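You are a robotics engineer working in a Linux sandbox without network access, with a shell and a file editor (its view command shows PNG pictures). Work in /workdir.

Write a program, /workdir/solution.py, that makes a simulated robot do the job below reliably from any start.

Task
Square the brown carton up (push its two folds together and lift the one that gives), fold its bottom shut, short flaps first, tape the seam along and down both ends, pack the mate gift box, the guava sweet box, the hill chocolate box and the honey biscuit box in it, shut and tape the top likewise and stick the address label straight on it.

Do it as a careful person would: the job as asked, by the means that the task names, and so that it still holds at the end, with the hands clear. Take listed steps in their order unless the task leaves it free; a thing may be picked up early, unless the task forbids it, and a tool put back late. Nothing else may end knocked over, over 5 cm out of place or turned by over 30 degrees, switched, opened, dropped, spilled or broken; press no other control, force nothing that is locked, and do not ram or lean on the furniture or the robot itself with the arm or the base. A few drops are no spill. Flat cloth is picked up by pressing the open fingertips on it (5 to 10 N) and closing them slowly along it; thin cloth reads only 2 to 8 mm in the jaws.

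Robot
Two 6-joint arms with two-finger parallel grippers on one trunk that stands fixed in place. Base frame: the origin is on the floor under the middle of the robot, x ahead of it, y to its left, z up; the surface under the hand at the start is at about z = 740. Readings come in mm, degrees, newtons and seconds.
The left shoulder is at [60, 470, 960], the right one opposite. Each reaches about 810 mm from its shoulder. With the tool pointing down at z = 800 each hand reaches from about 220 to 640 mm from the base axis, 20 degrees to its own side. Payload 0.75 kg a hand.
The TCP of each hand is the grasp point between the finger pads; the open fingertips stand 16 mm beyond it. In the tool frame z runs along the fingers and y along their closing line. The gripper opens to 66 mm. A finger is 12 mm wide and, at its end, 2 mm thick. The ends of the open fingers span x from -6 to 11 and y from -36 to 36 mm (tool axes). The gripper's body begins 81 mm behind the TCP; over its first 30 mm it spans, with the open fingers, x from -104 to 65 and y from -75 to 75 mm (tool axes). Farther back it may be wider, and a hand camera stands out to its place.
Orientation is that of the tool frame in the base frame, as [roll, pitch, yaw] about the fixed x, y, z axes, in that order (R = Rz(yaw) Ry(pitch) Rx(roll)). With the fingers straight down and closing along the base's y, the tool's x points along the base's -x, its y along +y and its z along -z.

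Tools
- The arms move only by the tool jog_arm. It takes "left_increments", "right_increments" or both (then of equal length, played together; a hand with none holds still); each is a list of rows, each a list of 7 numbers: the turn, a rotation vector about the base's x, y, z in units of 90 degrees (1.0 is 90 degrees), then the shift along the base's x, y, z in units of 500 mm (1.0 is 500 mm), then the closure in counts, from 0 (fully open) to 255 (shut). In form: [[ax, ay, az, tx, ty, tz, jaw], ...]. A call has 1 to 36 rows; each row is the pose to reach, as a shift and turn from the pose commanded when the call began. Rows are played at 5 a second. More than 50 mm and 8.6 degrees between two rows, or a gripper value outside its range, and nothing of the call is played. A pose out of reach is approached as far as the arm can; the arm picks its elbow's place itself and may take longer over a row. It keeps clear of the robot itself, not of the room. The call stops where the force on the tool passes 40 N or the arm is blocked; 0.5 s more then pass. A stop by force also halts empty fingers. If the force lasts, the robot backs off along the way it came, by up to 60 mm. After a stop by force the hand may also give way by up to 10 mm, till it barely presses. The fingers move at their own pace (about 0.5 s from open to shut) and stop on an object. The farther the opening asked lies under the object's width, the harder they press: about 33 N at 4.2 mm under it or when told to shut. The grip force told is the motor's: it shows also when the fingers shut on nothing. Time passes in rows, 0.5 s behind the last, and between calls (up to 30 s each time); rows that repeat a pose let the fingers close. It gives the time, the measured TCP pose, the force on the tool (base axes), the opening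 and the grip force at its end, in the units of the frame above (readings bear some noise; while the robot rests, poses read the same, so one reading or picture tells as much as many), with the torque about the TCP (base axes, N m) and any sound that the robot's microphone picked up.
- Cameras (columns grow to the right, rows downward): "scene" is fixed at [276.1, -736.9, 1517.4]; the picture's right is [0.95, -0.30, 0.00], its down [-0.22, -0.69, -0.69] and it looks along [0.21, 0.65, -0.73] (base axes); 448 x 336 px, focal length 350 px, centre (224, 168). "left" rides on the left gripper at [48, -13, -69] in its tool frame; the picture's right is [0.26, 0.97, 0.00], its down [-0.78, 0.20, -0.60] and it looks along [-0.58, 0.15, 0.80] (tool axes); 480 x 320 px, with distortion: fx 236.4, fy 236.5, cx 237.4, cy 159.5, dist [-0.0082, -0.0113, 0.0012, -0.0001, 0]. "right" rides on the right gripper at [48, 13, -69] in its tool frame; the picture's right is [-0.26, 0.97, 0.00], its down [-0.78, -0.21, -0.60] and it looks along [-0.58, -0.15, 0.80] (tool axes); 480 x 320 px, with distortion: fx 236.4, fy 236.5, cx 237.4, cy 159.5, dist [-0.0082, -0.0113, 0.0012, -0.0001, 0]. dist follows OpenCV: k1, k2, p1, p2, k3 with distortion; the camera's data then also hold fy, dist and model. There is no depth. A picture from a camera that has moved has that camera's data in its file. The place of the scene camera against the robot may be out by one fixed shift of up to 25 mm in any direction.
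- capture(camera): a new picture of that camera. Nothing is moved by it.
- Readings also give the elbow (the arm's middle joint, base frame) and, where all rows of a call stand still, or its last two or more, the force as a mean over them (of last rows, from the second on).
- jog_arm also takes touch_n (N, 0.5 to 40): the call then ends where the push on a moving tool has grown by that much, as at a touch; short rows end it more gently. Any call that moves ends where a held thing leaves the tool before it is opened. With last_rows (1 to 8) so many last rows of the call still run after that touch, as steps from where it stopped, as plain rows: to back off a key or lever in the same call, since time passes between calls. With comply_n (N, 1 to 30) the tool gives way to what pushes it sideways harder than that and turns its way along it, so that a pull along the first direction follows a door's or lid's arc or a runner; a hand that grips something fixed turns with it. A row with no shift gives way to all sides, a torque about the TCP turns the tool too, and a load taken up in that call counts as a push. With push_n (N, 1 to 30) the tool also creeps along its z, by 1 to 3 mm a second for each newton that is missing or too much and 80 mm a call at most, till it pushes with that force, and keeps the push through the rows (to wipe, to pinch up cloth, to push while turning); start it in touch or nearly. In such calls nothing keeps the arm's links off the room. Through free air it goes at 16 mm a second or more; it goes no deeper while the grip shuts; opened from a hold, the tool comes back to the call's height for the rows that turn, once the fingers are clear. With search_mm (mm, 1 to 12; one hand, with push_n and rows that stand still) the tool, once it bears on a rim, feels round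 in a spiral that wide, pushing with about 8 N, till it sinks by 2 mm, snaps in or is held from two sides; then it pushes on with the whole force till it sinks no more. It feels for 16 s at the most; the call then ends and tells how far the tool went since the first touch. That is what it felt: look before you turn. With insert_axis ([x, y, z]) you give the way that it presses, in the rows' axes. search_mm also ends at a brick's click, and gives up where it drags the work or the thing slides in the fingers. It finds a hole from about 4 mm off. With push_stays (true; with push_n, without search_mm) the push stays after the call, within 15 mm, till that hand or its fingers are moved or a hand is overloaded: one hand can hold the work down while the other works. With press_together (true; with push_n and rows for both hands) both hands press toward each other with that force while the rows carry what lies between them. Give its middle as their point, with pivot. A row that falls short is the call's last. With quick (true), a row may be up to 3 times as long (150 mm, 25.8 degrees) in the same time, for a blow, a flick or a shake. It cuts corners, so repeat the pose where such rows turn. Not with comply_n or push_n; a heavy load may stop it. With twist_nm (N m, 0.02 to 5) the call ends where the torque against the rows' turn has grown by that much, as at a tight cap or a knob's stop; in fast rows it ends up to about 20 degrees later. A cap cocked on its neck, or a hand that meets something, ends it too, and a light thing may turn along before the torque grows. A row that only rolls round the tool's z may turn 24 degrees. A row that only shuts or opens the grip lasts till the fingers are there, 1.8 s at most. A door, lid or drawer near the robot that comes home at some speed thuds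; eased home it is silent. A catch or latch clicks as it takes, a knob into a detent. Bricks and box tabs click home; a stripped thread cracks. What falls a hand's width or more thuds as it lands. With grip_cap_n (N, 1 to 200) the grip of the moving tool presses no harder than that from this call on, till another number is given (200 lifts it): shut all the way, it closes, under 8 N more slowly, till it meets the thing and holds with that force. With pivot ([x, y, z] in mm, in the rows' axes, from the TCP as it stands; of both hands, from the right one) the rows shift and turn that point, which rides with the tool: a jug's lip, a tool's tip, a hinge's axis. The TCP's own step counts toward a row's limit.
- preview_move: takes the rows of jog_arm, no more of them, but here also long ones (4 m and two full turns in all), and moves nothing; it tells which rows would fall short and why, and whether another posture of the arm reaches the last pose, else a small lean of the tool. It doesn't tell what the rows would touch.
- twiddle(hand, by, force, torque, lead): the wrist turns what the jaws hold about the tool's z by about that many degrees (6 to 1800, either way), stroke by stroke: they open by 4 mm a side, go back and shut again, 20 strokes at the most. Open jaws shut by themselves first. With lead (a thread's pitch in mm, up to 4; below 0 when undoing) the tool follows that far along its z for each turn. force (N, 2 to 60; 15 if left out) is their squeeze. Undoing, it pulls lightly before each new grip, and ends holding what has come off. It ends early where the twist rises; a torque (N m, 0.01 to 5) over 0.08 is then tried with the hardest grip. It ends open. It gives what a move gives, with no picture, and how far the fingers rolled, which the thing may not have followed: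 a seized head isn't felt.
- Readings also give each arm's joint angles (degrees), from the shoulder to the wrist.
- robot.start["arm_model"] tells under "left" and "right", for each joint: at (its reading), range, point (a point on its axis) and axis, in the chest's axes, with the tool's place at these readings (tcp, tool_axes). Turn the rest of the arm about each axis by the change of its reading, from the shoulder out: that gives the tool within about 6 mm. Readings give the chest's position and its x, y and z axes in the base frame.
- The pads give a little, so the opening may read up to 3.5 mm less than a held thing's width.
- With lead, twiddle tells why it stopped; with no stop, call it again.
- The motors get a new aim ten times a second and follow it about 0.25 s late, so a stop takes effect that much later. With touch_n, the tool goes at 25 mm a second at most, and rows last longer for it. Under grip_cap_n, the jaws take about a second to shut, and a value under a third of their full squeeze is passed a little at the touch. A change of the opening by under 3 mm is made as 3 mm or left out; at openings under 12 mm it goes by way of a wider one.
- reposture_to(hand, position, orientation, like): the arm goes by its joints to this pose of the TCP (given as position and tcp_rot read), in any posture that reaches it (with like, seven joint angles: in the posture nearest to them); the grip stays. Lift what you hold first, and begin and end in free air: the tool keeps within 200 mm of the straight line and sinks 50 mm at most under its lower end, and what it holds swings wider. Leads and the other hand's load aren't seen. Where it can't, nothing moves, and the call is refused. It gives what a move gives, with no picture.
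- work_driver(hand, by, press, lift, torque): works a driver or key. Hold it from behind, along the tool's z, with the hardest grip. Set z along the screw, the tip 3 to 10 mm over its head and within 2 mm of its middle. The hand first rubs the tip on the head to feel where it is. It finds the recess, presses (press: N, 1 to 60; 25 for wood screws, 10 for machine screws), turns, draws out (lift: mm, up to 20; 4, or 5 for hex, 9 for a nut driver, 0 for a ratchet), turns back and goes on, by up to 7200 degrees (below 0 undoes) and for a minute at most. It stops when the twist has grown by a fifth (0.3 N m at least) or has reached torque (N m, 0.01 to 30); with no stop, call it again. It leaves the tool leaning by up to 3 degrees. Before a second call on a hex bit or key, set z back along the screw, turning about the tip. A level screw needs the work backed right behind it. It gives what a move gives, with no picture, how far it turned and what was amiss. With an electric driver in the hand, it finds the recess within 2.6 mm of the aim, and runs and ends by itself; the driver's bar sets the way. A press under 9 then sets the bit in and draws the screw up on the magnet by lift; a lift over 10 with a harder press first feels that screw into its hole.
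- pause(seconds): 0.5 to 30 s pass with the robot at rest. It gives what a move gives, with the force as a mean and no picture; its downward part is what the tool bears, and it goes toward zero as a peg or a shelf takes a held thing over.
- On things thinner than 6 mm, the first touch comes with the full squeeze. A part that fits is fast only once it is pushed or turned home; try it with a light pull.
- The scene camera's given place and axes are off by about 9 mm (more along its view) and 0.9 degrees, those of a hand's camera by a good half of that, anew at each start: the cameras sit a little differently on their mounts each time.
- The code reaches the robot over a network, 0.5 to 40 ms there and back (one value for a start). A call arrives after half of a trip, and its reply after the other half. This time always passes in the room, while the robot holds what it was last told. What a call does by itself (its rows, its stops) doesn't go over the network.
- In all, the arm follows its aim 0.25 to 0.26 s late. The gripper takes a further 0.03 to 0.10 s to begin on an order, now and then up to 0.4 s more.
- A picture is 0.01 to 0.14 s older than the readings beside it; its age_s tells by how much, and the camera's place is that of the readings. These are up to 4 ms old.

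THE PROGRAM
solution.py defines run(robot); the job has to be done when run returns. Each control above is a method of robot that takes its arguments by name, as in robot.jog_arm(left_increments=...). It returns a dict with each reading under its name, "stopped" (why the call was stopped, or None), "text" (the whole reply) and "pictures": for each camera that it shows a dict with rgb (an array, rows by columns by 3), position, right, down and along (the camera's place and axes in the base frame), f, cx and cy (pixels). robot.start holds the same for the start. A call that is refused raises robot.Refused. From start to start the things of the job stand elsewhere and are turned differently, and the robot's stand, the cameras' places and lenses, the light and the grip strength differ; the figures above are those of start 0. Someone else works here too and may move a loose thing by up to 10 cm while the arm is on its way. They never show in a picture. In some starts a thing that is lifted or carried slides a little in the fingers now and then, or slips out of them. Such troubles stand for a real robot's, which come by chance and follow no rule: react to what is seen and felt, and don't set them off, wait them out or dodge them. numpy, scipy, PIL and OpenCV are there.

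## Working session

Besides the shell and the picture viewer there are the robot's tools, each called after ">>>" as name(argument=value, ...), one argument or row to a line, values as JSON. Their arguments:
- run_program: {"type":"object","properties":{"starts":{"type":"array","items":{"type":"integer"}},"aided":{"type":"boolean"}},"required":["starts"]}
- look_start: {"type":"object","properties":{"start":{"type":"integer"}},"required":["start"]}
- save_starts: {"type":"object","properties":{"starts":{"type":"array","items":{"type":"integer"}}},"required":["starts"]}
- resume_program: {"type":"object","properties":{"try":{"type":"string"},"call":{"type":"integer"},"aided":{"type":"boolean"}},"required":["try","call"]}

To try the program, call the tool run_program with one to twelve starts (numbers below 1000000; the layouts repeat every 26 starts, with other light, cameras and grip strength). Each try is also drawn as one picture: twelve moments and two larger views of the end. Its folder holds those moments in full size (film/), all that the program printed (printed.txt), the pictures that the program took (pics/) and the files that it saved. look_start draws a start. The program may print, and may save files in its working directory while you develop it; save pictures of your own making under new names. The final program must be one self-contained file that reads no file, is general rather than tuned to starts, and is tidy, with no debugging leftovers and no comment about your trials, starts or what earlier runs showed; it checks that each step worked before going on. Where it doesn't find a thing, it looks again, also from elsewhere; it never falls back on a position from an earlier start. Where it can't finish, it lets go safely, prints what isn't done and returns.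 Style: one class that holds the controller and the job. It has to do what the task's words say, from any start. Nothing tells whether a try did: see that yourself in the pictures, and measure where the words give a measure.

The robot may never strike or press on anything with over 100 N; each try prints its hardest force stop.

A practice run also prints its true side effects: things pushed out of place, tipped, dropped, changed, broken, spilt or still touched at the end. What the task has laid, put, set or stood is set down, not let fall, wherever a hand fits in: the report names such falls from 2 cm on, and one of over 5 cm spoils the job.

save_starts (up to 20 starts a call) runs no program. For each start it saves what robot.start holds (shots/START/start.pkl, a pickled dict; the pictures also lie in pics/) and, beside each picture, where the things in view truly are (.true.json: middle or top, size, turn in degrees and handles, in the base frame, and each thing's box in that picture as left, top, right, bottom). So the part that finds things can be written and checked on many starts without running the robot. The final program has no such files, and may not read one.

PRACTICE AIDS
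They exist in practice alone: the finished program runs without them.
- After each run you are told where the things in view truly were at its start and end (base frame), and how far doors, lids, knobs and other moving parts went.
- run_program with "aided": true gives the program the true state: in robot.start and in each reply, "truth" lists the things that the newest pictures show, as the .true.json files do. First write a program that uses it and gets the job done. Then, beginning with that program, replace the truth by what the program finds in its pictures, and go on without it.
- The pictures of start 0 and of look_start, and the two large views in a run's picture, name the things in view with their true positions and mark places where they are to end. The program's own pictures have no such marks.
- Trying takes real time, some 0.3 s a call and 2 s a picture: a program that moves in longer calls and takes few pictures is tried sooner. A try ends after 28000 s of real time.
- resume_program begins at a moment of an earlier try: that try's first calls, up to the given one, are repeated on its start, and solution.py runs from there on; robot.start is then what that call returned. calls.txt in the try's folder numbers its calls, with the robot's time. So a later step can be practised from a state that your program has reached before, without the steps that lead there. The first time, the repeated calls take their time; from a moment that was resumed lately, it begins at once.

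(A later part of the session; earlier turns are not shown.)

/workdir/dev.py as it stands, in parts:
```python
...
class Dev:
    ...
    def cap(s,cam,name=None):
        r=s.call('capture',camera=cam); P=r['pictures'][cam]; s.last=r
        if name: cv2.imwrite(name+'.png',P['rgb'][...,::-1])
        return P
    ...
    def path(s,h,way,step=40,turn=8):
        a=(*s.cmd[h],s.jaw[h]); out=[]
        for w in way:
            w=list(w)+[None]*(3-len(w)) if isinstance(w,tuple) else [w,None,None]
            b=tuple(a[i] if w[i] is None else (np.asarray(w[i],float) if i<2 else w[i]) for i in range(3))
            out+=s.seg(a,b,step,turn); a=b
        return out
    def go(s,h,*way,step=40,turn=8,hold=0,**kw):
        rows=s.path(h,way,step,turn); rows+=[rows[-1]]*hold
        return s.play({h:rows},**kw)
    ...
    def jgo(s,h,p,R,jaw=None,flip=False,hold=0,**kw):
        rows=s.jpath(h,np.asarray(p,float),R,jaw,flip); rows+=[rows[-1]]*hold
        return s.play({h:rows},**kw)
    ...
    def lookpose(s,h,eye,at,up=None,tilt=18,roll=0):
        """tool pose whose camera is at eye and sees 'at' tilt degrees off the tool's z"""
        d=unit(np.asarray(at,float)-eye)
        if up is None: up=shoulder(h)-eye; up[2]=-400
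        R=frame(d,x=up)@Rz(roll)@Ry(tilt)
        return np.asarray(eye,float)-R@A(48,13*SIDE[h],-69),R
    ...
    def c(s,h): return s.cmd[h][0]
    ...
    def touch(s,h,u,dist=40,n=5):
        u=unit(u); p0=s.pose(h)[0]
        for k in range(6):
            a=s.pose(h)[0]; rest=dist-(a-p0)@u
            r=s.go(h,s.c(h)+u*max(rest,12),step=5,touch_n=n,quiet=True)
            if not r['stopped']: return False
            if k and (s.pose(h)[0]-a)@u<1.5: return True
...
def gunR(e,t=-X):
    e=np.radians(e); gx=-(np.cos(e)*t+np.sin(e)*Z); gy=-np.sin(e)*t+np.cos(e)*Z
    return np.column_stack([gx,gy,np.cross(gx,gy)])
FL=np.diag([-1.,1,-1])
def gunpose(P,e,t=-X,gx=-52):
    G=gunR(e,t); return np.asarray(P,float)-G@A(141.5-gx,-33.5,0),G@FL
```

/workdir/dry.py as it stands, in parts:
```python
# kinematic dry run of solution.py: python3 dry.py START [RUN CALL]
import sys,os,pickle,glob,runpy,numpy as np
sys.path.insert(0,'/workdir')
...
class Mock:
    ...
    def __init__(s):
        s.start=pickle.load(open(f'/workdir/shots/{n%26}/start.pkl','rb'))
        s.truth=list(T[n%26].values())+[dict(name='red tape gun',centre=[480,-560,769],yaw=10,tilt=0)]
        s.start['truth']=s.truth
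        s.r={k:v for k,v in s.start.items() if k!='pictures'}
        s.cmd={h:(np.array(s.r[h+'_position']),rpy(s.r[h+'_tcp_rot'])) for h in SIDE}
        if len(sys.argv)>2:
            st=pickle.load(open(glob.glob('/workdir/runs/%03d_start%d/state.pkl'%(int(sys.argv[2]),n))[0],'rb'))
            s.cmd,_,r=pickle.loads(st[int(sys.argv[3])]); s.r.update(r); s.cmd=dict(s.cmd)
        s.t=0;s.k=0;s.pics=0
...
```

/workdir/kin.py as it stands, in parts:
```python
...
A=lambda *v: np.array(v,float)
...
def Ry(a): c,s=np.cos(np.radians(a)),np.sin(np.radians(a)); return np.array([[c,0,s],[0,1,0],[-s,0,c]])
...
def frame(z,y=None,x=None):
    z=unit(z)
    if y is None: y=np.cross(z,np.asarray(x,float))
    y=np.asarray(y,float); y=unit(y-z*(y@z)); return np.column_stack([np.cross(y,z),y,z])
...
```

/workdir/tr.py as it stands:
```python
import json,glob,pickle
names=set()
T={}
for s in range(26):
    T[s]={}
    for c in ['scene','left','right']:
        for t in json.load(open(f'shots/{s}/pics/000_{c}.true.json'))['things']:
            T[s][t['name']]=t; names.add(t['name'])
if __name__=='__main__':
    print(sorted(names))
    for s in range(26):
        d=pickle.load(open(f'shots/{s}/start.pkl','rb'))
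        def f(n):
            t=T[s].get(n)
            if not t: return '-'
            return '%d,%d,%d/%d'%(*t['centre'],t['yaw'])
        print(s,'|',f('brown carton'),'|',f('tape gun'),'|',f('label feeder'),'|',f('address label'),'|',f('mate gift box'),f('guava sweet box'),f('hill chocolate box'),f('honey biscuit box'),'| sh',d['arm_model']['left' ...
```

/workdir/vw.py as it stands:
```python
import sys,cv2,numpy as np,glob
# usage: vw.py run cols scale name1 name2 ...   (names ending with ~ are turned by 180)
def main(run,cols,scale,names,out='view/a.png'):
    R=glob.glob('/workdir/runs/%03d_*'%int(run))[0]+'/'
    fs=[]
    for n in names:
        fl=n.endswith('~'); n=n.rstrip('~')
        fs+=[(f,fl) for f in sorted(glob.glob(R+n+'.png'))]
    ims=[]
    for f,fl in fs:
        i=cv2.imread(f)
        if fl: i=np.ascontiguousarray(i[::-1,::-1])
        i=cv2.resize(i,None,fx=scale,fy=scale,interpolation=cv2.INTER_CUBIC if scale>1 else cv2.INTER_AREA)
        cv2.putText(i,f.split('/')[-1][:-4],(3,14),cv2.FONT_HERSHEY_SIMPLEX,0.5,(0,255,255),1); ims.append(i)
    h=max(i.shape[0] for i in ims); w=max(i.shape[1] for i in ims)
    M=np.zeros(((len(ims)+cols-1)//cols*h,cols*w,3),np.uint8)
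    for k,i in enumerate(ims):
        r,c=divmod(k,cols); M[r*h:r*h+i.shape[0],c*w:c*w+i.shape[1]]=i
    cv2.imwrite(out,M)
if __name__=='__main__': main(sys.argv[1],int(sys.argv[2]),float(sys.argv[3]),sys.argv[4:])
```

>>> run_program(
  starts=[0],
  aided=true,
)

```text
start 0: the program ran to its end; ended at 23 s after 25 calls; force stops 0; side effects: parcel left is still touched; parcel gun is still touched; picture: runs/016_start0/film.png
truly, at the start (base frame, mm): brown carton middle [420.0, -165.0, 742.0], turned -90.0 degrees; mate gift box middle [330.0, 25.0, 760.0], turned 0.0 degrees; brown carton inside top [375.0, -165.0, 828.0], turned -90.0 degrees; guava sweet box middle [326.0, 167.0, 757.0], turned 131.0 degrees; hill chocolate box middle [481.0, 93.0, 753.0], turned -162.0 degrees; honey biscuit box middle [497.0, 194.0, 760.0], turned -89.0 degrees; address label middle [590.0, 80.0, 815.0], turned -90.0 degrees; brown carton left bottom flap middle [330.0, -130.0, 749.0], turned to 0.0 degrees (shut 90.0, open 0.0); brown carton front bottom flap middle [326.0, -165.0, 742.0], turned to 0.0 degrees (shut 90.0, open 0.0); brown carton left wall middle [420.0, -130.0, 749.0], turned to 2.0 degrees (shut 90.0, open 0.0); label feeder middle [616.0, 80.0, 777.0], turned -90.0 degrees; brown carton back bottom flap middle [326.0, -335.0, 752.0], turned to 0.0 degrees (shut 90.0, open 0.0); brown carton left top flap middle [510.0, -130.0, 749.0], turned to 0.0 degrees (shut 90.0, open 0.0); brown carton front top flap middle [514.0, -165.0, 742.0], turned to 0.0 degrees (shut 90.0, open 0.0); brown carton back wall middle [420.0, -335.0, 752.0], turned to 178.0 degrees (shut 90.0, open 0.0); brown carton right bottom flap middle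 [330.0, -370.0, 745.0], turned to -0.0 degrees (shut 90.0, open 0.0)
truly, at the end (base frame, mm): brown carton middle [426.0, -164.0, 742.0], turned -97.0 degrees; mate gift box middle [330.0, 25.0, 760.0], turned 0.0 degrees; guava sweet box middle [326.0, 167.0, 757.0], turned 131.0 degrees; hill chocolate box middle [481.0, 93.0, 753.0], turned -162.0 degrees; honey biscuit box middle [497.0, 194.0, 760.0], turned -89.0 degrees; address label middle [590.0, 80.0, 815.0], turned -90.0 degrees; brown carton left wall middle [430.0, -129.0, 749.0], turned to 2.0 degrees (shut 90.0, open 0.0); brown carton left bottom flap middle [341.0, -118.0, 749.0], turned to 0.0 degrees (shut 90.0, open 0.0); red tape gun middle [540.0, -240.0, 938.0], turned 91.0 degrees; brown carton front bottom flap middle [333.0, -152.0, 742.0], turned to 0.0 degrees (shut 90.0, open 0.0); brown carton left top flap middle [519.0, -141.0, 749.0], turned to 0.0 degrees (shut 90.0, open 0.0); brown carton front top flap middle [519.0, -176.0, 742.0], turned to 0.0 degrees (shut 90.0, open 0.0); brown carton back wall middle [404.0, -333.0, 752.0], turned to 178.0 degrees (shut 90.0, open 0.0); brown carton back top flap middle [497.0, -345.0, 751.0], turned to 0.4 degrees (shut 90.0, open 0.0); brown carton back bottom flap middle [311.0, -321.0, 752.0], turned to 0.0 degrees (shut 90.0, open 0.0); label feeder middle [616.0, 80.0, 777.0], turned -90.0 degrees
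truly, parts that move: brown carton left bottom flap turns from 90 (shut) to 0 (open) degrees: 0 at the start, 0 to 0 on the way, 0 at the end; brown carton front bottom flap turns from 90 (shut) to 0 (open) degrees: 0 at the start, 0 to 0 on the way, 0 at the end; brown carton left wall turns from 90 (shut) to 0 (open) degrees: 2 at the start, 2 to 2 on the way, 2 at the end; brown carton back bottom flap turns from 90 (shut) to 0 (open) degrees: 0 at the start, 0 to 0 on the way, 0 at the end; brown carton left top flap turns from 90 (shut) to 0 (open) degrees: 0 at the start, 0 to 0 on the way, 0 at the end; brown carton front top flap turns from 90 (shut) to 0 (open) degrees: 0 at the start, 0 to 0 on the way, 0 at the end; brown carton back wall turns from 90 (shut) to 0 (open) degrees: 178 at the start, 178 to 178 on the way, 178 at the end; brown carton right bottom flap turns from 90 (shut) to 0 (open) degrees: -0 at the start, -0 to -0 on the way, -0 at the end
{'name': 'red tape gun', 'centre': [444.0, -606.0, 769.0], 'size': [307.0, 125.0, 58.0], 'yaw': 10.0, 'tilt': 0, 'foot_top_z': [740.0, 798.0], 'handles': [[355.0, -639.0, 769.0]]}
#3  r p [ 393.9 -630.8  845.8] e [-1.8  1.   6.8] [ 1.3  0.2 -0.1] F [ 0.4 -0.1  1.9] w 50.1 q [-26  16 113   1  52 -37]
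#7  r p [ 395.2 -631.4  768.2] e [-2.3 -0.5  6.6] [ 1.6 -0.1 -0.2] F [-0.5 -1.5  3.4] w 50.1 q [-26  26 116   0  38 -36]
#9  r p [ 394.7 -631.1  767.7] e [-3.8  0.6  4.1] [ 1.3 -0.1 -0.2] F [-0.4  1.2  1.5] w 50.1 q [-26  26 116   0  38 -36]
#11  r p [ 393.7 -630.7  767.7] e [-4.8  1.   4.1] [ 1.6  0.4 -0.3] F [-3.2  1.2  1.9] w 21.8 q [-26  26 115   0  39 -36]
32.2
{'name': 'red tape gun', 'centre': [442.0, -602.0, 769.0], 'size': [307.0, 125.0, 58.0], 'yaw': 12.0, 'tilt': 0, 'foot_top_z': [740.0, 798.0], 'handles': [[355.0, -639.0, 769.0]]}
#13  r p [ 388.3 -628.3  854.8] e [-10.2   3.4  -8.8] [ 2.4  2.4 -0.1] F [ 0.2 -0.9 -7.9] w 21.7 q [-26  15 112   0  56 -36]
{'name': 'red tape gun', 'centre': [435.0, -599.0, 830.0], 'size': [307.0, 125.0, 58.0], 'yaw': 14.0, 'tilt': 26, 'foot_top_z': [737.0, 923.0], 'handles': [[357.0, -636.0, 871.0]]}
#16  r p [ 392.2 -630.6  952.4] e [ -6.3   1.1 -11.2] [ 2.4  2.6 -0.3] F [ 0.  -0.6 -7.8] w 21.7 q [-26   7 102   0  74 -36]
#17  r p [ 529.3 -280.6  994.9] e [-4.2 -0.6 -8.6] [-2.5  1.8 -0.9] F [-7.8  0.2 -2.6] w 21.7 q [-1 34 90 88 89 57]
{'name': 'red tape gun', 'centre': [542.0, -239.0, 941.0], 'size': [307.0, 125.0, 58.0], 'yaw': 90.0, 'tilt': 126, 'foot_top_z': [799.0, 1083.0], 'handles': [[525.0, -295.0, 1016.0]]}
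#21  l p [397.7 -83.9 771.5] e [-2.3  6.1 -3.5] [ 1.   1.9 -0.5] F [-4.4  6.4  2.2] w 0.0 q [ 56  54  67  18  25 -53]
#24  l p [400.1 -89.  770.4] e [0.1 1.  9.8] [-0.6  0.9 -0.5] F [-4.2  5.   5.1] w 0.0 q [ 56  54  67  19  23 -54]
```

```bash
cd /workdir; python3 vw.py 16 4 0.8 'a?'
```

```text
(no output)
```

View /workdir/view/a.png

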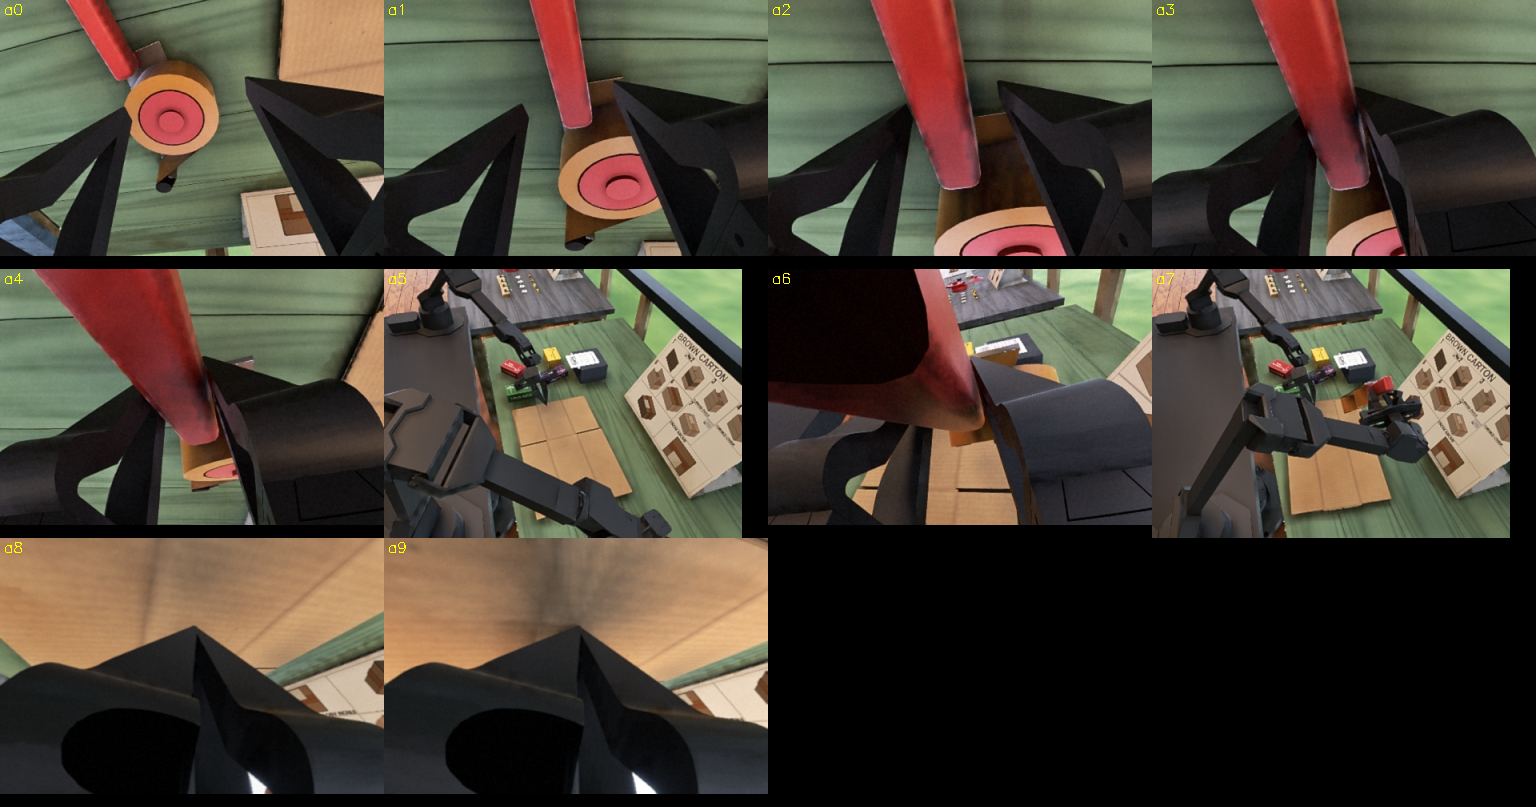

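```bash
cd /workdir; python3 - <<'E'
s=open('dev.py').read()
s=s[:s.index('def gunpose')]+'''def gunpose(P,e,t=-X,gx=-52,beta=0):
    G=gunR(e,t); return np.asarray(P,float)-G@A(141.5-gx,-33.5,0),G@Ry(-beta)@FL
'''
open('dev.py','w').write(s)
E
cat > solution.py <<'E'
import sys; sys.path.insert(0,'/workdir')
from dev import *
def run(robot):
    d=Dev(robot,(16,25))
    gp=lambda P,e: gunpose(P,e,beta=36)
    d.go('left',d.c('left')+Z*30); d.go('left',(A(390,-70,800),frame(A(0.3,-0.7,-1),y=A(-1,-0.4,0)),0),hold=2)
    d.touch('left',-Z,60); d.go('left',d.c('left')-Z*12)
    d.go('right',gp((470,-260,850),80)); d.go('right',gp((470,-260,800),80),hold=2)
    def st(n):
        d.cap('left',n); g=d.truth['red tape gun']; print(n,g['centre'],g['yaw'],g['tilt'],g['foot_top_z'],d.truth['brown carton']['centre'],[k for k in d.truth if 'tape' in k],d.r['right_moment'],d.r['right_grip_width'])
    st('b0')
    d.touch('right',-Z,60); d.go('right',d.c('right')-Z*10,hold=2); st('b1')
    for k in range(3):
        d.go('right',d.c('right')-X*45,step=10,hold=2); st('c%d'%k)
    P=d.c('right')+gunR(80)@A(193.5,-33.5,0)
    e0=80
    for e in (100,120,135,150):
        d.go('right',*[gp(P,x) for x in np.linspace(e0,e,4)[1:]],hold=2); e0=e; st('d%d'%e)
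    d.go('right',d.c('right')+A(-20,0,40),step=10,hold=2); st('e0'); d.cap('scene','e1')
E
python3 dry.py 0 16 25 2>&1 | grep -v -i gimbal
```

```text
calls 7 time 12 pics 1
Traceback (most recent call last):
  File "/workdir/dry.py", line 41, in <module>
    with contextlib.redirect_stdout(buf): runpy.run_path('/workdir/solution.py')['run'](m)
                                          ~~~~~~~~~~~~~~~~~~~~~~~~~~~~~~~~~~~~~~~~~~~~~^^^
  File "/workdir/solution.py", line 11, in run
    st('b0')
    ~~^^^^^^
  File "/workdir/solution.py", line 10, in st
    d.cap('left',n); g=d.truth['red tape gun']; print(n,g['centre'],g['yaw'],g['tilt'],g['foot_top_z'],d.truth['brown carton']['centre'],[k for k in d.truth if 'tape' in k],d.r['right_moment'],d.r['right_grip_width'])
                                                                                       ~^^^^^^^^^^^^^^
KeyError: 'foot_top_z'
```

```bash
cd /workdir; sed -i "s/yaw=10,tilt=0)/yaw=10,tilt=0,foot_top_z=[740,798])/" dry.py; sed -i 's/^import sys,os,pickle/import warnings; warnings.simplefilter("ignore")\nimport sys,os,pickle/' dry.py; python3 dry.py 0 16 25 2>&1
```

```text
DRY: out of reach in call 23 right [ 519. -260.  798.] [  5.  70.  50.  61. 104. 118.]
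calls 27 time 30 pics 11
```

>>> resume_program(
  try="016_start0",
  call=25,
  aided=true,
)

```text
start 0: the program ran to its end; ended at 54 s after 30 calls; force stops 0; side effects: parcel gun is still touched; picture: runs/017_start0/film.png
truly, at the start (base frame, mm): brown carton middle [420.0, -165.0, 742.0], turned -90.0 degrees; mate gift box middle [330.0, 25.0, 760.0], turned 0.0 degrees; brown carton inside top [375.0, -165.0, 828.0], turned -90.0 degrees; guava sweet box middle [326.0, 167.0, 757.0], turned 131.0 degrees; hill chocolate box middle [481.0, 93.0, 753.0], turned -162.0 degrees; honey biscuit box middle [497.0, 194.0, 760.0], turned -89.0 degrees; address label middle [590.0, 80.0, 815.0], turned -90.0 degrees; brown carton left bottom flap middle [330.0, -130.0, 749.0], turned to 0.0 degrees (shut 90.0, open 0.0); brown carton front bottom flap middle [326.0, -165.0, 742.0], turned to 0.0 degrees (shut 90.0, open 0.0); brown carton left wall middle [420.0, -130.0, 749.0], turned to 2.0 degrees (shut 90.0, open 0.0); label feeder middle [616.0, 80.0, 777.0], turned -90.0 degrees; brown carton back bottom flap middle [326.0, -335.0, 752.0], turned to 0.0 degrees (shut 90.0, open 0.0); brown carton left top flap middle [510.0, -130.0, 749.0], turned to 0.0 degrees (shut 90.0, open 0.0); brown carton front top flap middle [514.0, -165.0, 742.0], turned to 0.0 degrees (shut 90.0, open 0.0); brown carton back wall middle [420.0, -335.0, 752.0], turned to 178.0 degrees (shut 90.0, open 0.0); brown carton right bottom flap middle [330.0, -370.0, 745.0], turned to -0.0 degrees (shut 90.0, open 0.0)
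truly, at the end (base frame, mm): brown carton middle [428.0, -163.0, 742.0], turned -99.0 degrees; mate gift box middle [330.0, 25.0, 760.0], turned 0.0 degrees; guava sweet box middle [326.0, 167.0, 757.0], turned 131.0 degrees; hill chocolate box middle [481.0, 93.0, 753.0], turned -162.0 degrees; honey biscuit box middle [497.0, 194.0, 760.0], turned -89.0 degrees; address label middle [590.0, 80.0, 815.0], turned -90.0 degrees; brown carton left bottom flap middle [345.0, -115.0, 748.0], turned to 0.3 degrees (shut 90.0, open 0.0); brown carton left wall middle [434.0, -128.0, 749.0], turned to 2.0 degrees (shut 90.0, open 0.0); red tape gun middle [446.0, -264.0, 831.0], turned -178.0 degrees; brown carton front bottom flap middle [336.0, -149.0, 742.0], turned to 0.0 degrees (shut 90.0, open 0.0); brown carton left top flap middle [523.0, -142.0, 749.0], turned to 0.0 degrees (shut 90.0, open 0.0); brown carton back top flap middle [496.0, -345.0, 751.0], turned to 0.4 degrees (shut 90.0, open 0.0); brown carton front top flap middle [521.0, -177.0, 742.0], turned to 0.0 degrees (shut 90.0, open 0.0); brown carton back wall middle [403.0, -331.0, 752.0], turned to 178.0 degrees (shut 90.0, open 0.0); brown carton right wall middle [398.0, -366.0, 745.0], turned to 2.0 degrees (shut 90.0, open 0.0); brown carton back bottom flap middle [310.0, -317.0, 751.0], turned to 0.4 degrees (shut 90.0, open 0.0)
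truly, parts that move: brown carton left bottom flap turns from 90 (shut) to 0 (open) degrees: 0 at the start, 0 to 0.3 on the way, 0.3 at the end; brown carton front bottom flap turns from 90 (shut) to 0 (open) degrees: 0 at the start, 0 to 0 on the way, 0 at the end; brown carton left wall turns from 90 (shut) to 0 (open) degrees: 2 at the start, 2 to 2 on the way, 2 at the end; brown carton back bottom flap turns from 90 (shut) to 0 (open) degrees: 0 at the start, 0 to 0.5 on the way, 0.4 at the end; brown carton left top flap turns from 90 (shut) to 0 (open) degrees: 0 at the start, 0 to 0 on the way, 0 at the end; brown carton front top flap turns from 90 (shut) to 0 (open) degrees: 0 at the start, 0 to 0 on the way, 0 at the end; brown carton back wall turns from 90 (shut) to 0 (open) degrees: 178 at the start, 178 to 178 on the way, 178 at the end; brown carton right bottom flap turns from 90 (shut) to 0 (open) degrees: -0 at the start, -0.1 to -0 on the way, -0.1 at the end
-176]
#32  r p [ 464.4 -263.  1022.1] e [ -5.   -3.  -24.3] [-3.8  3.1 -1.2] F [ 8.2  0.4 -4.2] w 21.7 q [  8   9 100  54  67  75]
#33  r p [ 461.1 -264.5  983. ] e [ -8.3  -4.5 -13.4] [-4.3  1.9 -1.2] F [ 0.5 -0.2 -1.4] w 21.7 q [  8  11 105  57  62  67]
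b0 [486.0, -263.0, 922.0] -9.0 88 [759.0, 1085.0] [428.0, -163.0, 742.0] ['red tape gun'] [-0.05, 0.25, 0.06] 21.7
#37  r p [ 463.1 -261.6  974.2] e [-6.3 -1.6  9.9] [-3.   1.2 -1.6] F [ 0.6 -1.   7.1] w 21.7 q [  8  12 106  59  61  64]
b1 [488.0, -259.0, 914.0] -2.0 89 [751.0, 1076.0] [429.0, -163.0, 742.0] ['red tape gun'] [-0.1, 0.44, 0.06] 21.7
#39  r p [ 421.6 -262.1  974.1] e [-2.8 -2.1  9.8] [-2.9  0.8 -1.8] F [5.5 0.3 6.2] w 21.7 q [  9   5 116  61  58  61]
c0 [447.0, -260.0, 914.0] -2.0 89 [751.0, 1077.0] [429.0, -163.0, 742.0] ['red tape gun'] [0.05, -0.07, 0.04] 21.7
#41  r p [ 376.7 -262.   973.9] e [-2.7 -2.   9.6] [-2.9  0.7 -1.9] F [4.7 0.  6.2] w 21.7 q [ 10  -2 126  63  56  60]
c1 [402.0, -260.0, 914.0] -2.0 89 [751.0, 1077.0] [428.0, -163.0, 742.0] ['red tape gun'] [0.09, -0.1, 0.01] 21.7
#43  r p [ 331.1 -261.8  973.5] e [-3.3 -1.8  9.2] [-3.1  0.6 -1.5] F [4.9 0.2 4.8] w 21.7 q [ 12 -10 134  64  55  60]
c2 [357.0, -260.0, 914.0] -3.0 89 [751.0, 1077.0] [428.0, -163.0, 742.0] ['red tape gun'] [0.08, -0.14, 0.1] 21.7
#45  r p [ 392.1 -259.8  960.8] e [-9.5  0.2  8.1] [-3.1  1.7 -0.1] F [-4.  -0.1  4.5] w 21.8 q [  9   9 113  56  70  78]
d100 [394.0, -259.0, 894.0] -177.0 90 [731.0, 1057.0] [428.0, -163.0, 742.0] ['red tape gun'] [0.08, 0.36, -0.06] 21.8
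#47  r p [ 450.4 -259.1  922.3] e [-10.4   0.9   3.6] [-3.4  2.4  1.2] F [-6.4 -0.2  2.4] w 21.8 q [ 7 31 91 54 85 95]
d120 [429.0, -260.0, 858.0] -177.0 90 [694.0, 1021.0] [428.0, -163.0, 742.0] ['red tape gun'] [0.07, 0.49, -0.12] 21.8
#49  r p [ 487.2 -259.1  897. ] e [-8.3  0.9 15.9] [-1.9  1.4  1.8] F [-6.6 -1.4 13.9] w 22.0 q [  6  46  73  56  97 107]
d135 [450.0, -260.0, 839.0] -178.0 90 [689.0, 989.0] [428.0, -163.0, 742.0] ['red tape gun'] [-0.01, 0.62, 0.02] 22.0
#51  r p [ 518.1 -258.9  869.4] e [-1.2  1.1 33.7] [0.8 1.  1.5] F [-4.6 -0.7 25.2] w 24.6 q [  5  62  52  63 108 123]
d150 [465.0, -260.0, 829.0] -177.0 89 [717.0, 941.0] [428.0, -163.0, 742.0] ['red tape gun'] [0.43, 1.42, -0.07] 24.6
#53  r p [ 494.  -263.3  877.3] e [-5.3 -3.3  1.6] [-1.7  2.   1.9] F [11.2  1.1  1.8] w 22.0 q [  5  56  63  60 106 120]
e0 [446.0, -264.0, 831.0] -178.0 90 [706.0, 956.0] [428.0, -163.0, 742.0] ['red tape gun'] [0.1, 0.27, -0.04] 22.0
```

```bash
cd /workdir; python3 vw.py 17 3 1.0 'b1~' 'c0~' 'c2~' 'd100~' 'd120~' 'd135~' 'd150~' 'e0~' e1
```

```text
(no output)
```

View /workdir/view/a.png

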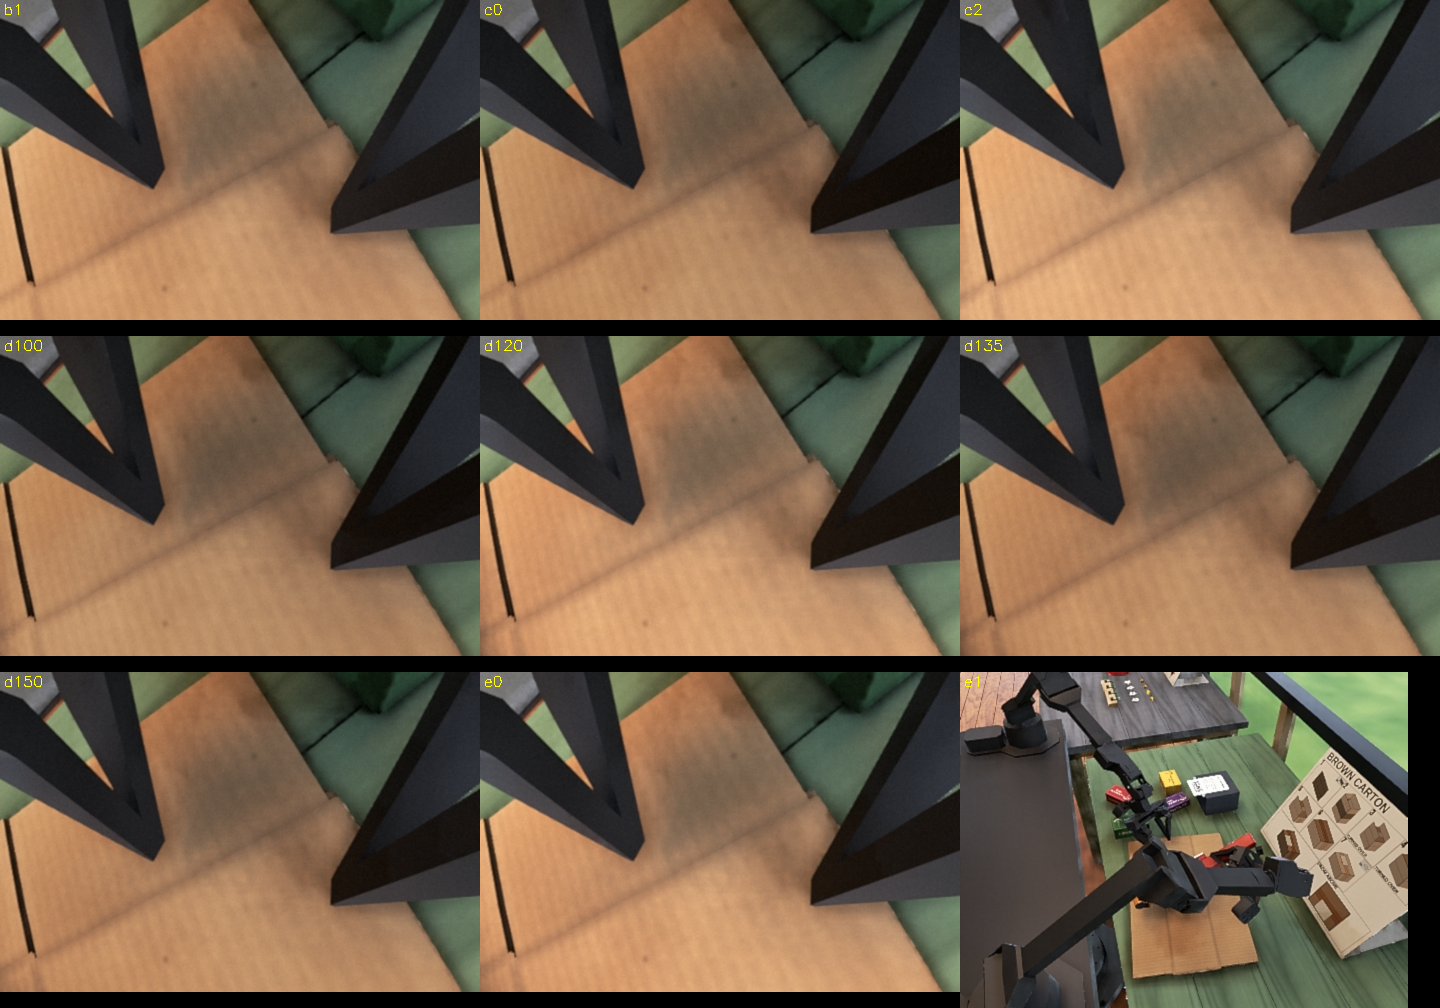

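```bash
cd /workdir; ls runs/017_start0/film; head -12 runs/017_start0/printed.txt | cut -c1-200; python3 -c "
import cv2;print(cv2.imread('runs/017_start0/film.png').shape)"
```

```text
00_0s.png
01_5s.png
02_10s.png
03_19s.png
04_28s.png
05_33s.png
06_33s.png
07_39s.png
08_46s.png
09_52s.png
10_54s.png
11_54s.png
#26  l p [398.3 -86.1 779.7] e [ -1.7   3.9 -10.9] [ 0.6  1.5 -0.7] F [ 3.3 -6.6 -4.6] w 0.0 q [ 56  53  67  17  25 -52]
   ['left hand out of reach, approached as far as the arm can: row 18 (row 18: joint 6 at its end (1 is at the shoulder); short by 3.0 mm and 8.0 degrees)']
#27  l p [390.8 -70.  790.2] e [ 0.8  0.  -9.8] [-1.4 14.5 20.1] F [ 6.2 -9.  -3.5] w 65.7 q [  57   50   71   11   28 -175]
#31  l p [394.4 -73.3 772.3] e [ 4.4 -3.3 11.6] [-2.8 13.  19.8] F [-5.1  8.2  7.4] w 65.7 q [  57   52   71   11   24 -176]
#32  r p [ 464.4 -263.  1022.1] e [ -5.   -3.  -24.3] [-3.8  3.1 -1.2] F [ 8.2  0.4 -4.2] w 21.7 q [  8   9 100  54  67  75]
#33  r p [ 461.1 -264.5  983. ] e [ -8.3  -4.5 -13.4] [-4.3  1.9 -1.2] F [ 0.5 -0.2 -1.4] w 21.7 q [  8  11 105  57  62  67]
b0 [486.0, -263.0, 922.0] -9.0 88 [759.0, 1085.0] [428.0, -163.0, 742.0] ['red tape gun'] [-0.05, 0.25, 0.06] 21.7
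#37  r p [ 463.1 -261.6  974.2] e [-6.3 -1.6  9.9] [-3.   1.2 -1.6] F [ 0.6 -1.   7.1] w 21.7 q [  8  12 106  59  61  64]
b1 [488.0, -259.0, 914.0] -2.0 89 [751.0, 1076.0] [429.0, -163.0, 742.0] ['red tape gun'] [-0.1, 0.44, 0.06] 21.7
#39  r p [ 421.6 -262.1  974.1] e [-2.8 -2.1  9.8] [-2.9  0.8 -1.8] F [5.5 0.3 6.2] w 21.7 q [  9   5 116  61  58  61]
c0 [447.0, -260.0, 914.0] -2.0 89 [751.0, 1077.0] [429.0, -163.0, 742.0] ['red tape gun'] [0.05, -0.07, 0.04] 21.7
#41  r p [ 376.7 -262.   973.9] e [-2.7 -2.   9.6] [-2.9  0.7 -1.9] F [4.7 0.  6.2] w 21.7 q [ 10  -2 126  63  56  60]
(1000, 1280, 3)
```

View /workdir/runs/017_start0/film.png

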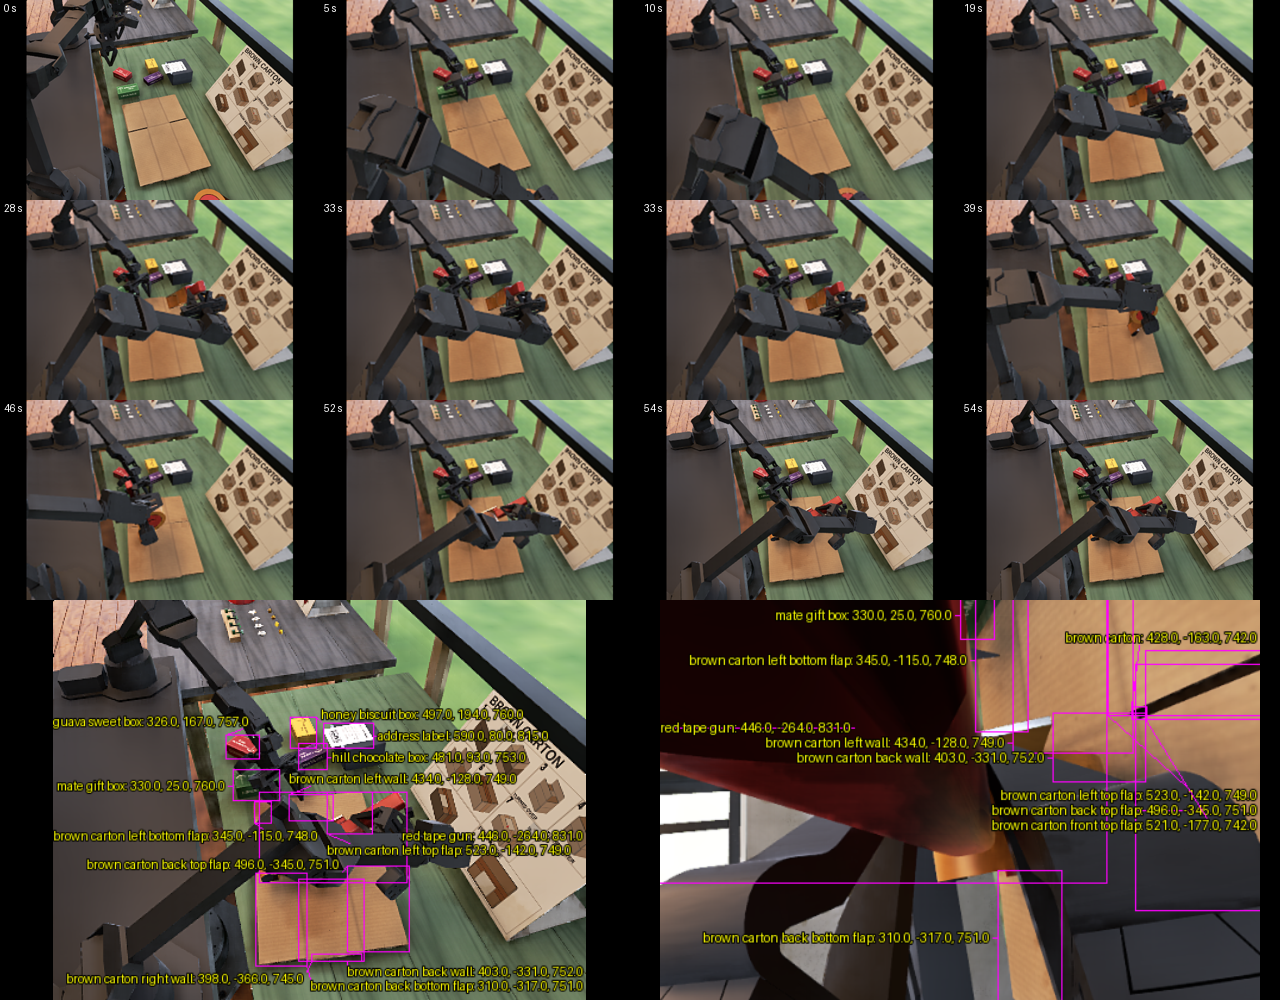

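```bash
cd /workdir; python3 - <<'E'
import cv2,numpy as np
a=[cv2.imread('runs/017_start0/film/'+n) for n in ('07_39s.png','08_46s.png')]
print(a[0].shape)
h,w=a[0].shape[:2]
a=[cv2.resize(i[int(h*.35):int(h*.95),int(w*.25):int(w*.75)],None,fx=600/(w*.5),fy=600/(w*.5),interpolation=cv2.INTER_CUBIC) for i in a]
cv2.imwrite('view/a.png',np.hstack(a))
v=cv2.imread('runs/005_start0/v3.png')[60:230,160:360]; u=cv2.imread('runs/005_start0/v6.png')[0:170,130:330]
cv2.imwrite('view/b.png',cv2.resize(np.hstack([v,u]),None,fx=3.5,fy=3.5,interpolation=cv2.INTER_CUBIC))
E
```

```text
(400, 640, 3)
```

View /workdir/view/a.png

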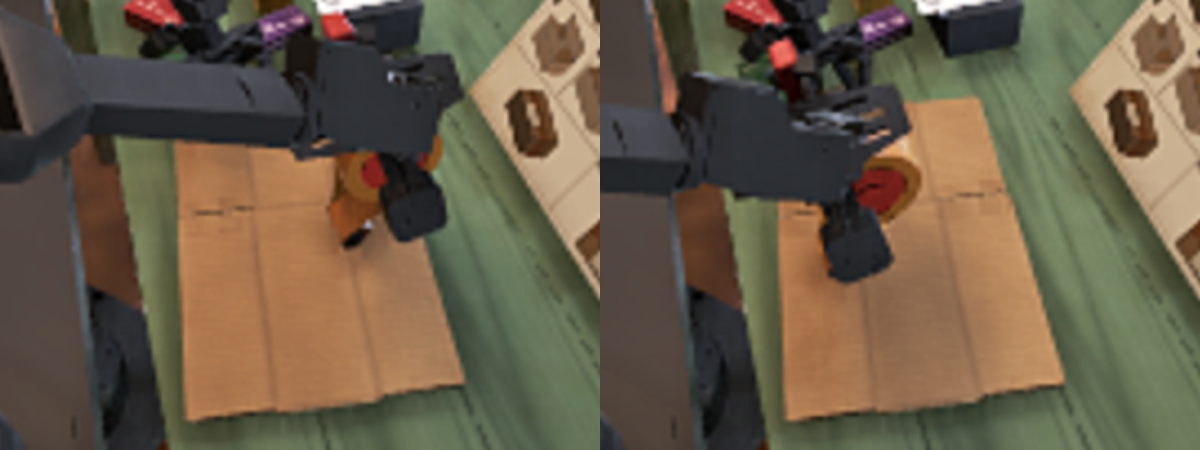

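View /workdir/view/b.png

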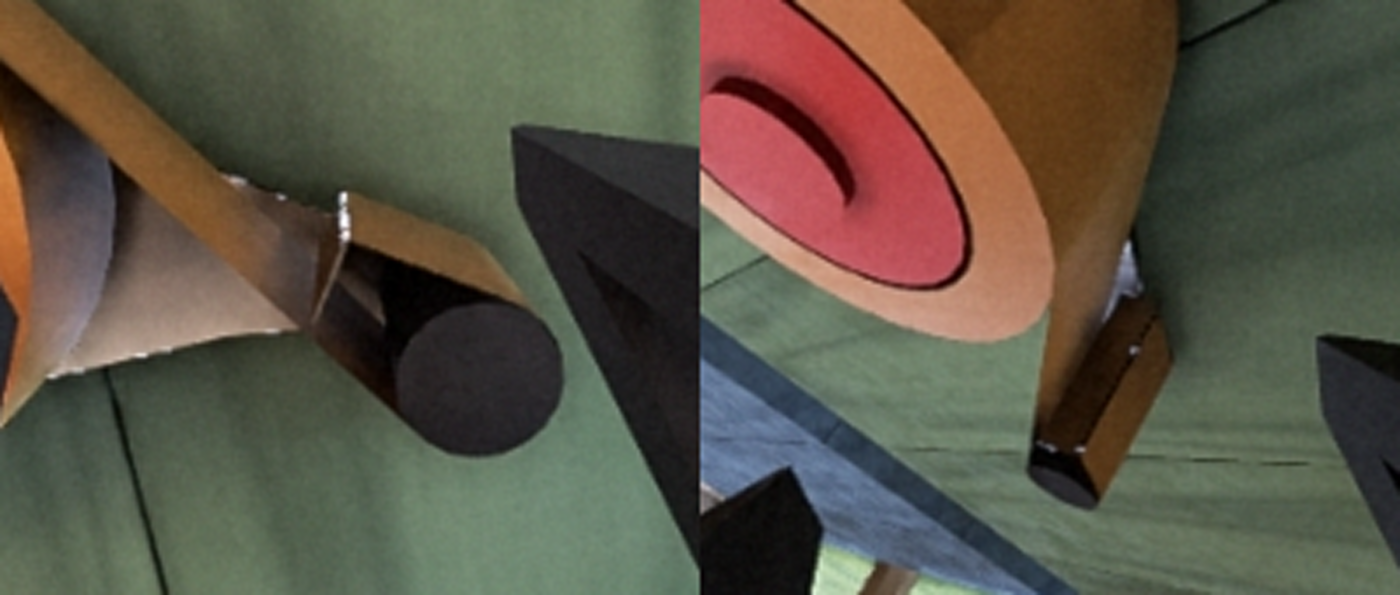

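```bash
cd /workdir; cat > solution.py <<'E'
import sys; sys.path.insert(0,'/workdir')
from dev import *
def run(robot):
    d=Dev(robot,(17,43))
    gp=lambda P,e: gunpose(P,e,beta=36)
    d.go('left',d.c('left')+Z*60,quiet=True)
    d.jgo('left',*d.lookpose('left',A(370,-70,860),A(380,-260,760),tilt=25))
    def st(n):
        d.cap('left',n); g=d.truth['red tape gun']; print(n,g['centre'],g['yaw'],g['tilt'],d.truth['brown carton']['centre'],[k for k in d.truth if 'tape' in k],d.r['right_moment'],d.r['right_grip_width'])
    st('b0')
    d.go('right',d.c('right')+A(0,0,50),step=10,hold=2); st('b1')
    d.go('right',d.c('right')+A(110,0,0),step=20,hold=2); st('b2')
    d.go('right',d.c('right')-Z*68,step=10,hold=8); st('b3')
    d.go('right',d.c('right')-X*40,step=5,hold=2); st('b4')
    d.go('right',d.c('right')-X*60,step=5,hold=2); st('b5')
E
python3 dry.py 0 17 43 2>&1
```

```text
  UNREACHABLE left [ 391.8 -145.8  828.2] None
calls 1 time 1 pics 0
Traceback (most recent call last):
  File "/workdir/dry.py", line 42, in <module>
    with contextlib.redirect_stdout(buf): runpy.run_path('/workdir/solution.py')['run'](m)
                                          ~~~~~~~~~~~~~~~~~~~~~~~~~~~~~~~~~~~~~~~~~~~~~^^^
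  File "/workdir/solution.py", line 7, in run
    d.jgo('left',*d.lookpose('left',A(370,-70,860),A(380,-260,760),tilt=25))
    ~~~~~^^^^^^^^^^^^^^^^^^^^^^^^^^^^^^^^^^^^^^^^^^^^^^^^^^^^^^^^^^^^^^^^^^^
  File "/workdir/dev.py", line 91, in jgo
    rows=s.jpath(h,np.asarray(p,float),R,jaw,flip); rows+=[rows[-1]]*hold
  File "/workdir/dev.py", line 87, in jpath
    P=[s.cmd[h]]+[fk(h,q0+(q1-q0)*k/n) for k in range(1,n+1)]
                           ~~^~~
TypeError: unsupported operand type(s) for -: 'NoneType' and 'float'
```

>>> resume_program(
  try="017_start0",
  call=43,
  aided=true,
)

```text
start 0: the program crashed; ended at 46 s after 1 calls; force stops 0; side effects: parcel gun is still touched; picture: runs/018_start0/film.png
truly, at the start (base frame, mm): brown carton middle [420.0, -165.0, 742.0], turned -90.0 degrees; mate gift box middle [330.0, 25.0, 760.0], turned 0.0 degrees; brown carton inside top [375.0, -165.0, 828.0], turned -90.0 degrees; guava sweet box middle [326.0, 167.0, 757.0], turned 131.0 degrees; hill chocolate box middle [481.0, 93.0, 753.0], turned -162.0 degrees; honey biscuit box middle [497.0, 194.0, 760.0], turned -89.0 degrees; address label middle [590.0, 80.0, 815.0], turned -90.0 degrees; brown carton left bottom flap middle [330.0, -130.0, 749.0], turned to 0.0 degrees (shut 90.0, open 0.0); brown carton front bottom flap middle [326.0, -165.0, 742.0], turned to 0.0 degrees (shut 90.0, open 0.0); brown carton left wall middle [420.0, -130.0, 749.0], turned to 2.0 degrees (shut 90.0, open 0.0); label feeder middle [616.0, 80.0, 777.0], turned -90.0 degrees; brown carton back bottom flap middle [326.0, -335.0, 752.0], turned to 0.0 degrees (shut 90.0, open 0.0); brown carton left top flap middle [510.0, -130.0, 749.0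], turned to 0.0 degrees (shut 90.0, open 0.0); brown carton front top flap middle [514.0, -165.0, 742.0], turned to 0.0 degrees (shut 90.0, open 0.0); brown carton back wall middle [420.0, -335.0, 752.0], turned to 178.0 degrees (shut 90.0, open 0.0); brown carton right bottom flap middle [330.0, -370.0, 745.0], turned to -0.0 degrees (shut 90.0, open 0.0)
truly, at the end (base frame, mm): brown carton middle [428.0, -163.0, 742.0], turned -99.0 degrees; mate gift box middle [330.0, 25.0, 760.0], turned 0.0 degrees; brown carton inside top [384.0, -156.0, 828.0], turned -99.0 degrees; guava sweet box middle [326.0, 167.0, 757.0], turned 131.0 degrees; hill chocolate box middle [481.0, 93.0, 753.0], turned -162.0 degrees; honey biscuit box middle [497.0, 194.0, 760.0], turned -89.0 degrees; address label middle [590.0, 80.0, 815.0], turned -90.0 degrees; red tape gun middle [356.0, -260.0, 914.0], turned -3.0 degrees; brown carton left bottom flap middle [345.0, -115.0, 748.0], turned to 0.3 degrees (shut 90.0, open 0.0); brown carton left wall middle [434.0, -128.0, 749.0], turned to 2.0 degrees (shut 90.0, open 0.0); brown carton left top flap middle [523.0, -142.0, 749.0], turned to 0.0 degrees (shut 90.0, open 0.0); brown carton front top flap middle [521.0, -177.0, 742.0], turned to 0.0 degrees (shut 90.0, open 0.0); brown carton back bottom flap middle [310.0, -317.0, 751.0], turned to 0.5 degrees (shut 90.0, open 0.0); brown carton back wall middle [403.0, -331.0, 752.0], turned to 178.0 degrees (shut 90.0, open 0.0); brown carton right bottom flap middle [309.0, -352.0, 745.0], turned to -0.1 degrees (shut 90.0, open 0.0); brown carton right wall middle [398.0, -366.0, 745.0], turned to 2.0 degrees (shut 90.0, open 0.0)
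truly, parts that move: brown carton left bottom flap turns from 90 (shut) to 0 (open) degrees: 0 at the start, 0 to 0.3 on the way, 0.3 at the end; brown carton front bottom flap turns from 90 (shut) to 0 (open) degrees: 0 at the start, 0 to 0 on the way, 0 at the end; brown carton left wall turns from 90 (shut) to 0 (open) degrees: 2 at the start, 2 to 2 on the way, 2 at the end; brown carton back bottom flap turns from 90 (shut) to 0 (open) degrees: 0 at the start, 0 to 0.5 on the way, 0.5 at the end; brown carton left top flap turns from 90 (shut) to 0 (open) degrees: 0 at the start, 0 to 0 on the way, 0 at the end; brown carton front top flap turns from 90 (shut) to 0 (open) degrees: 0 at the start, 0 to 0 on the way, 0 at the end; brown carton back wall turns from 90 (shut) to 0 (open) degrees: 178 at the start, 178 to 178 on the way, 178 at the end; brown carton right bottom flap turns from 90 (shut) to 0 (open) degrees: -0 at the start, -0.1 to -0 on the way, -0.1 at the end
  UNREACHABLE left [ 391.8 -145.8  828.2] None
Traceback (most recent call last):
  File "solution.py", line 7, in run
    d.jgo('left',*d.lookpose('left',A(370,-70,860),A(380,-260,760),tilt=25))
    ~~~~~^^^^^^^^^^^^^^^^^^^^^^^^^^^^^^^^^^^^^^^^^^^^^^^^^^^^^^^^^^^^^^^^^^^
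  File "/workdir/dev.py", line 91, in jgo
    rows=s.jpath(h,np.asarray(p,float),R,jaw,flip); rows+=[rows[-1]]*hold
  File "/workdir/dev.py", line 87, in jpath
    P=[s.cmd[h]]+[fk(h,q0+(q1-q0)*k/n) for k in range(1,n+1)]
                           ~~^~~
TypeError: unsupported operand type(s) for -: 'NoneType' and 'float'
```

```bash
cd /workdir; python3 vw.py 18 3 1.0 'b?~'
```

```text
Traceback (most recent call last):
  File "/workdir/vw.py", line 20, in <module>
    if __name__=='__main__': main(sys.argv[1],int(sys.argv[2]),float(sys.argv[3]),sys.argv[4:])
                             ~~~~^^^^^^^^^^^^^^^^^^^^^^^^^^^^^^^^^^^^^^^^^^^^^^^^^^^^^^^^^^^^^^
  File "/workdir/vw.py", line 15, in main
    h=max(i.shape[0] for i in ims); w=max(i.shape[1] for i in ims)
ValueError: max() iterable argument is empty
```

```bash
cd /workdir; python3 - <<'E'
s=open('solution.py').read()
s=s.replace("d.jgo('left',*d.lookpose('left',A(370,-70,860),A(380,-260,760),tilt=25))","d.jgo('left',A(390,-60,820),frame(A(0.3,-0.7,-1),y=A(1,0.4,0)))")
s=s.replace("    st('b0')\n","    st('b0'); d.go('left',d.c('left')+A(0,-10,-60),step=10)\n")
open('solution.py','w').write(s)
E
python3 dry.py 0 17 43 2>&1
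```

```text
calls 14 time 21 pics 6
```

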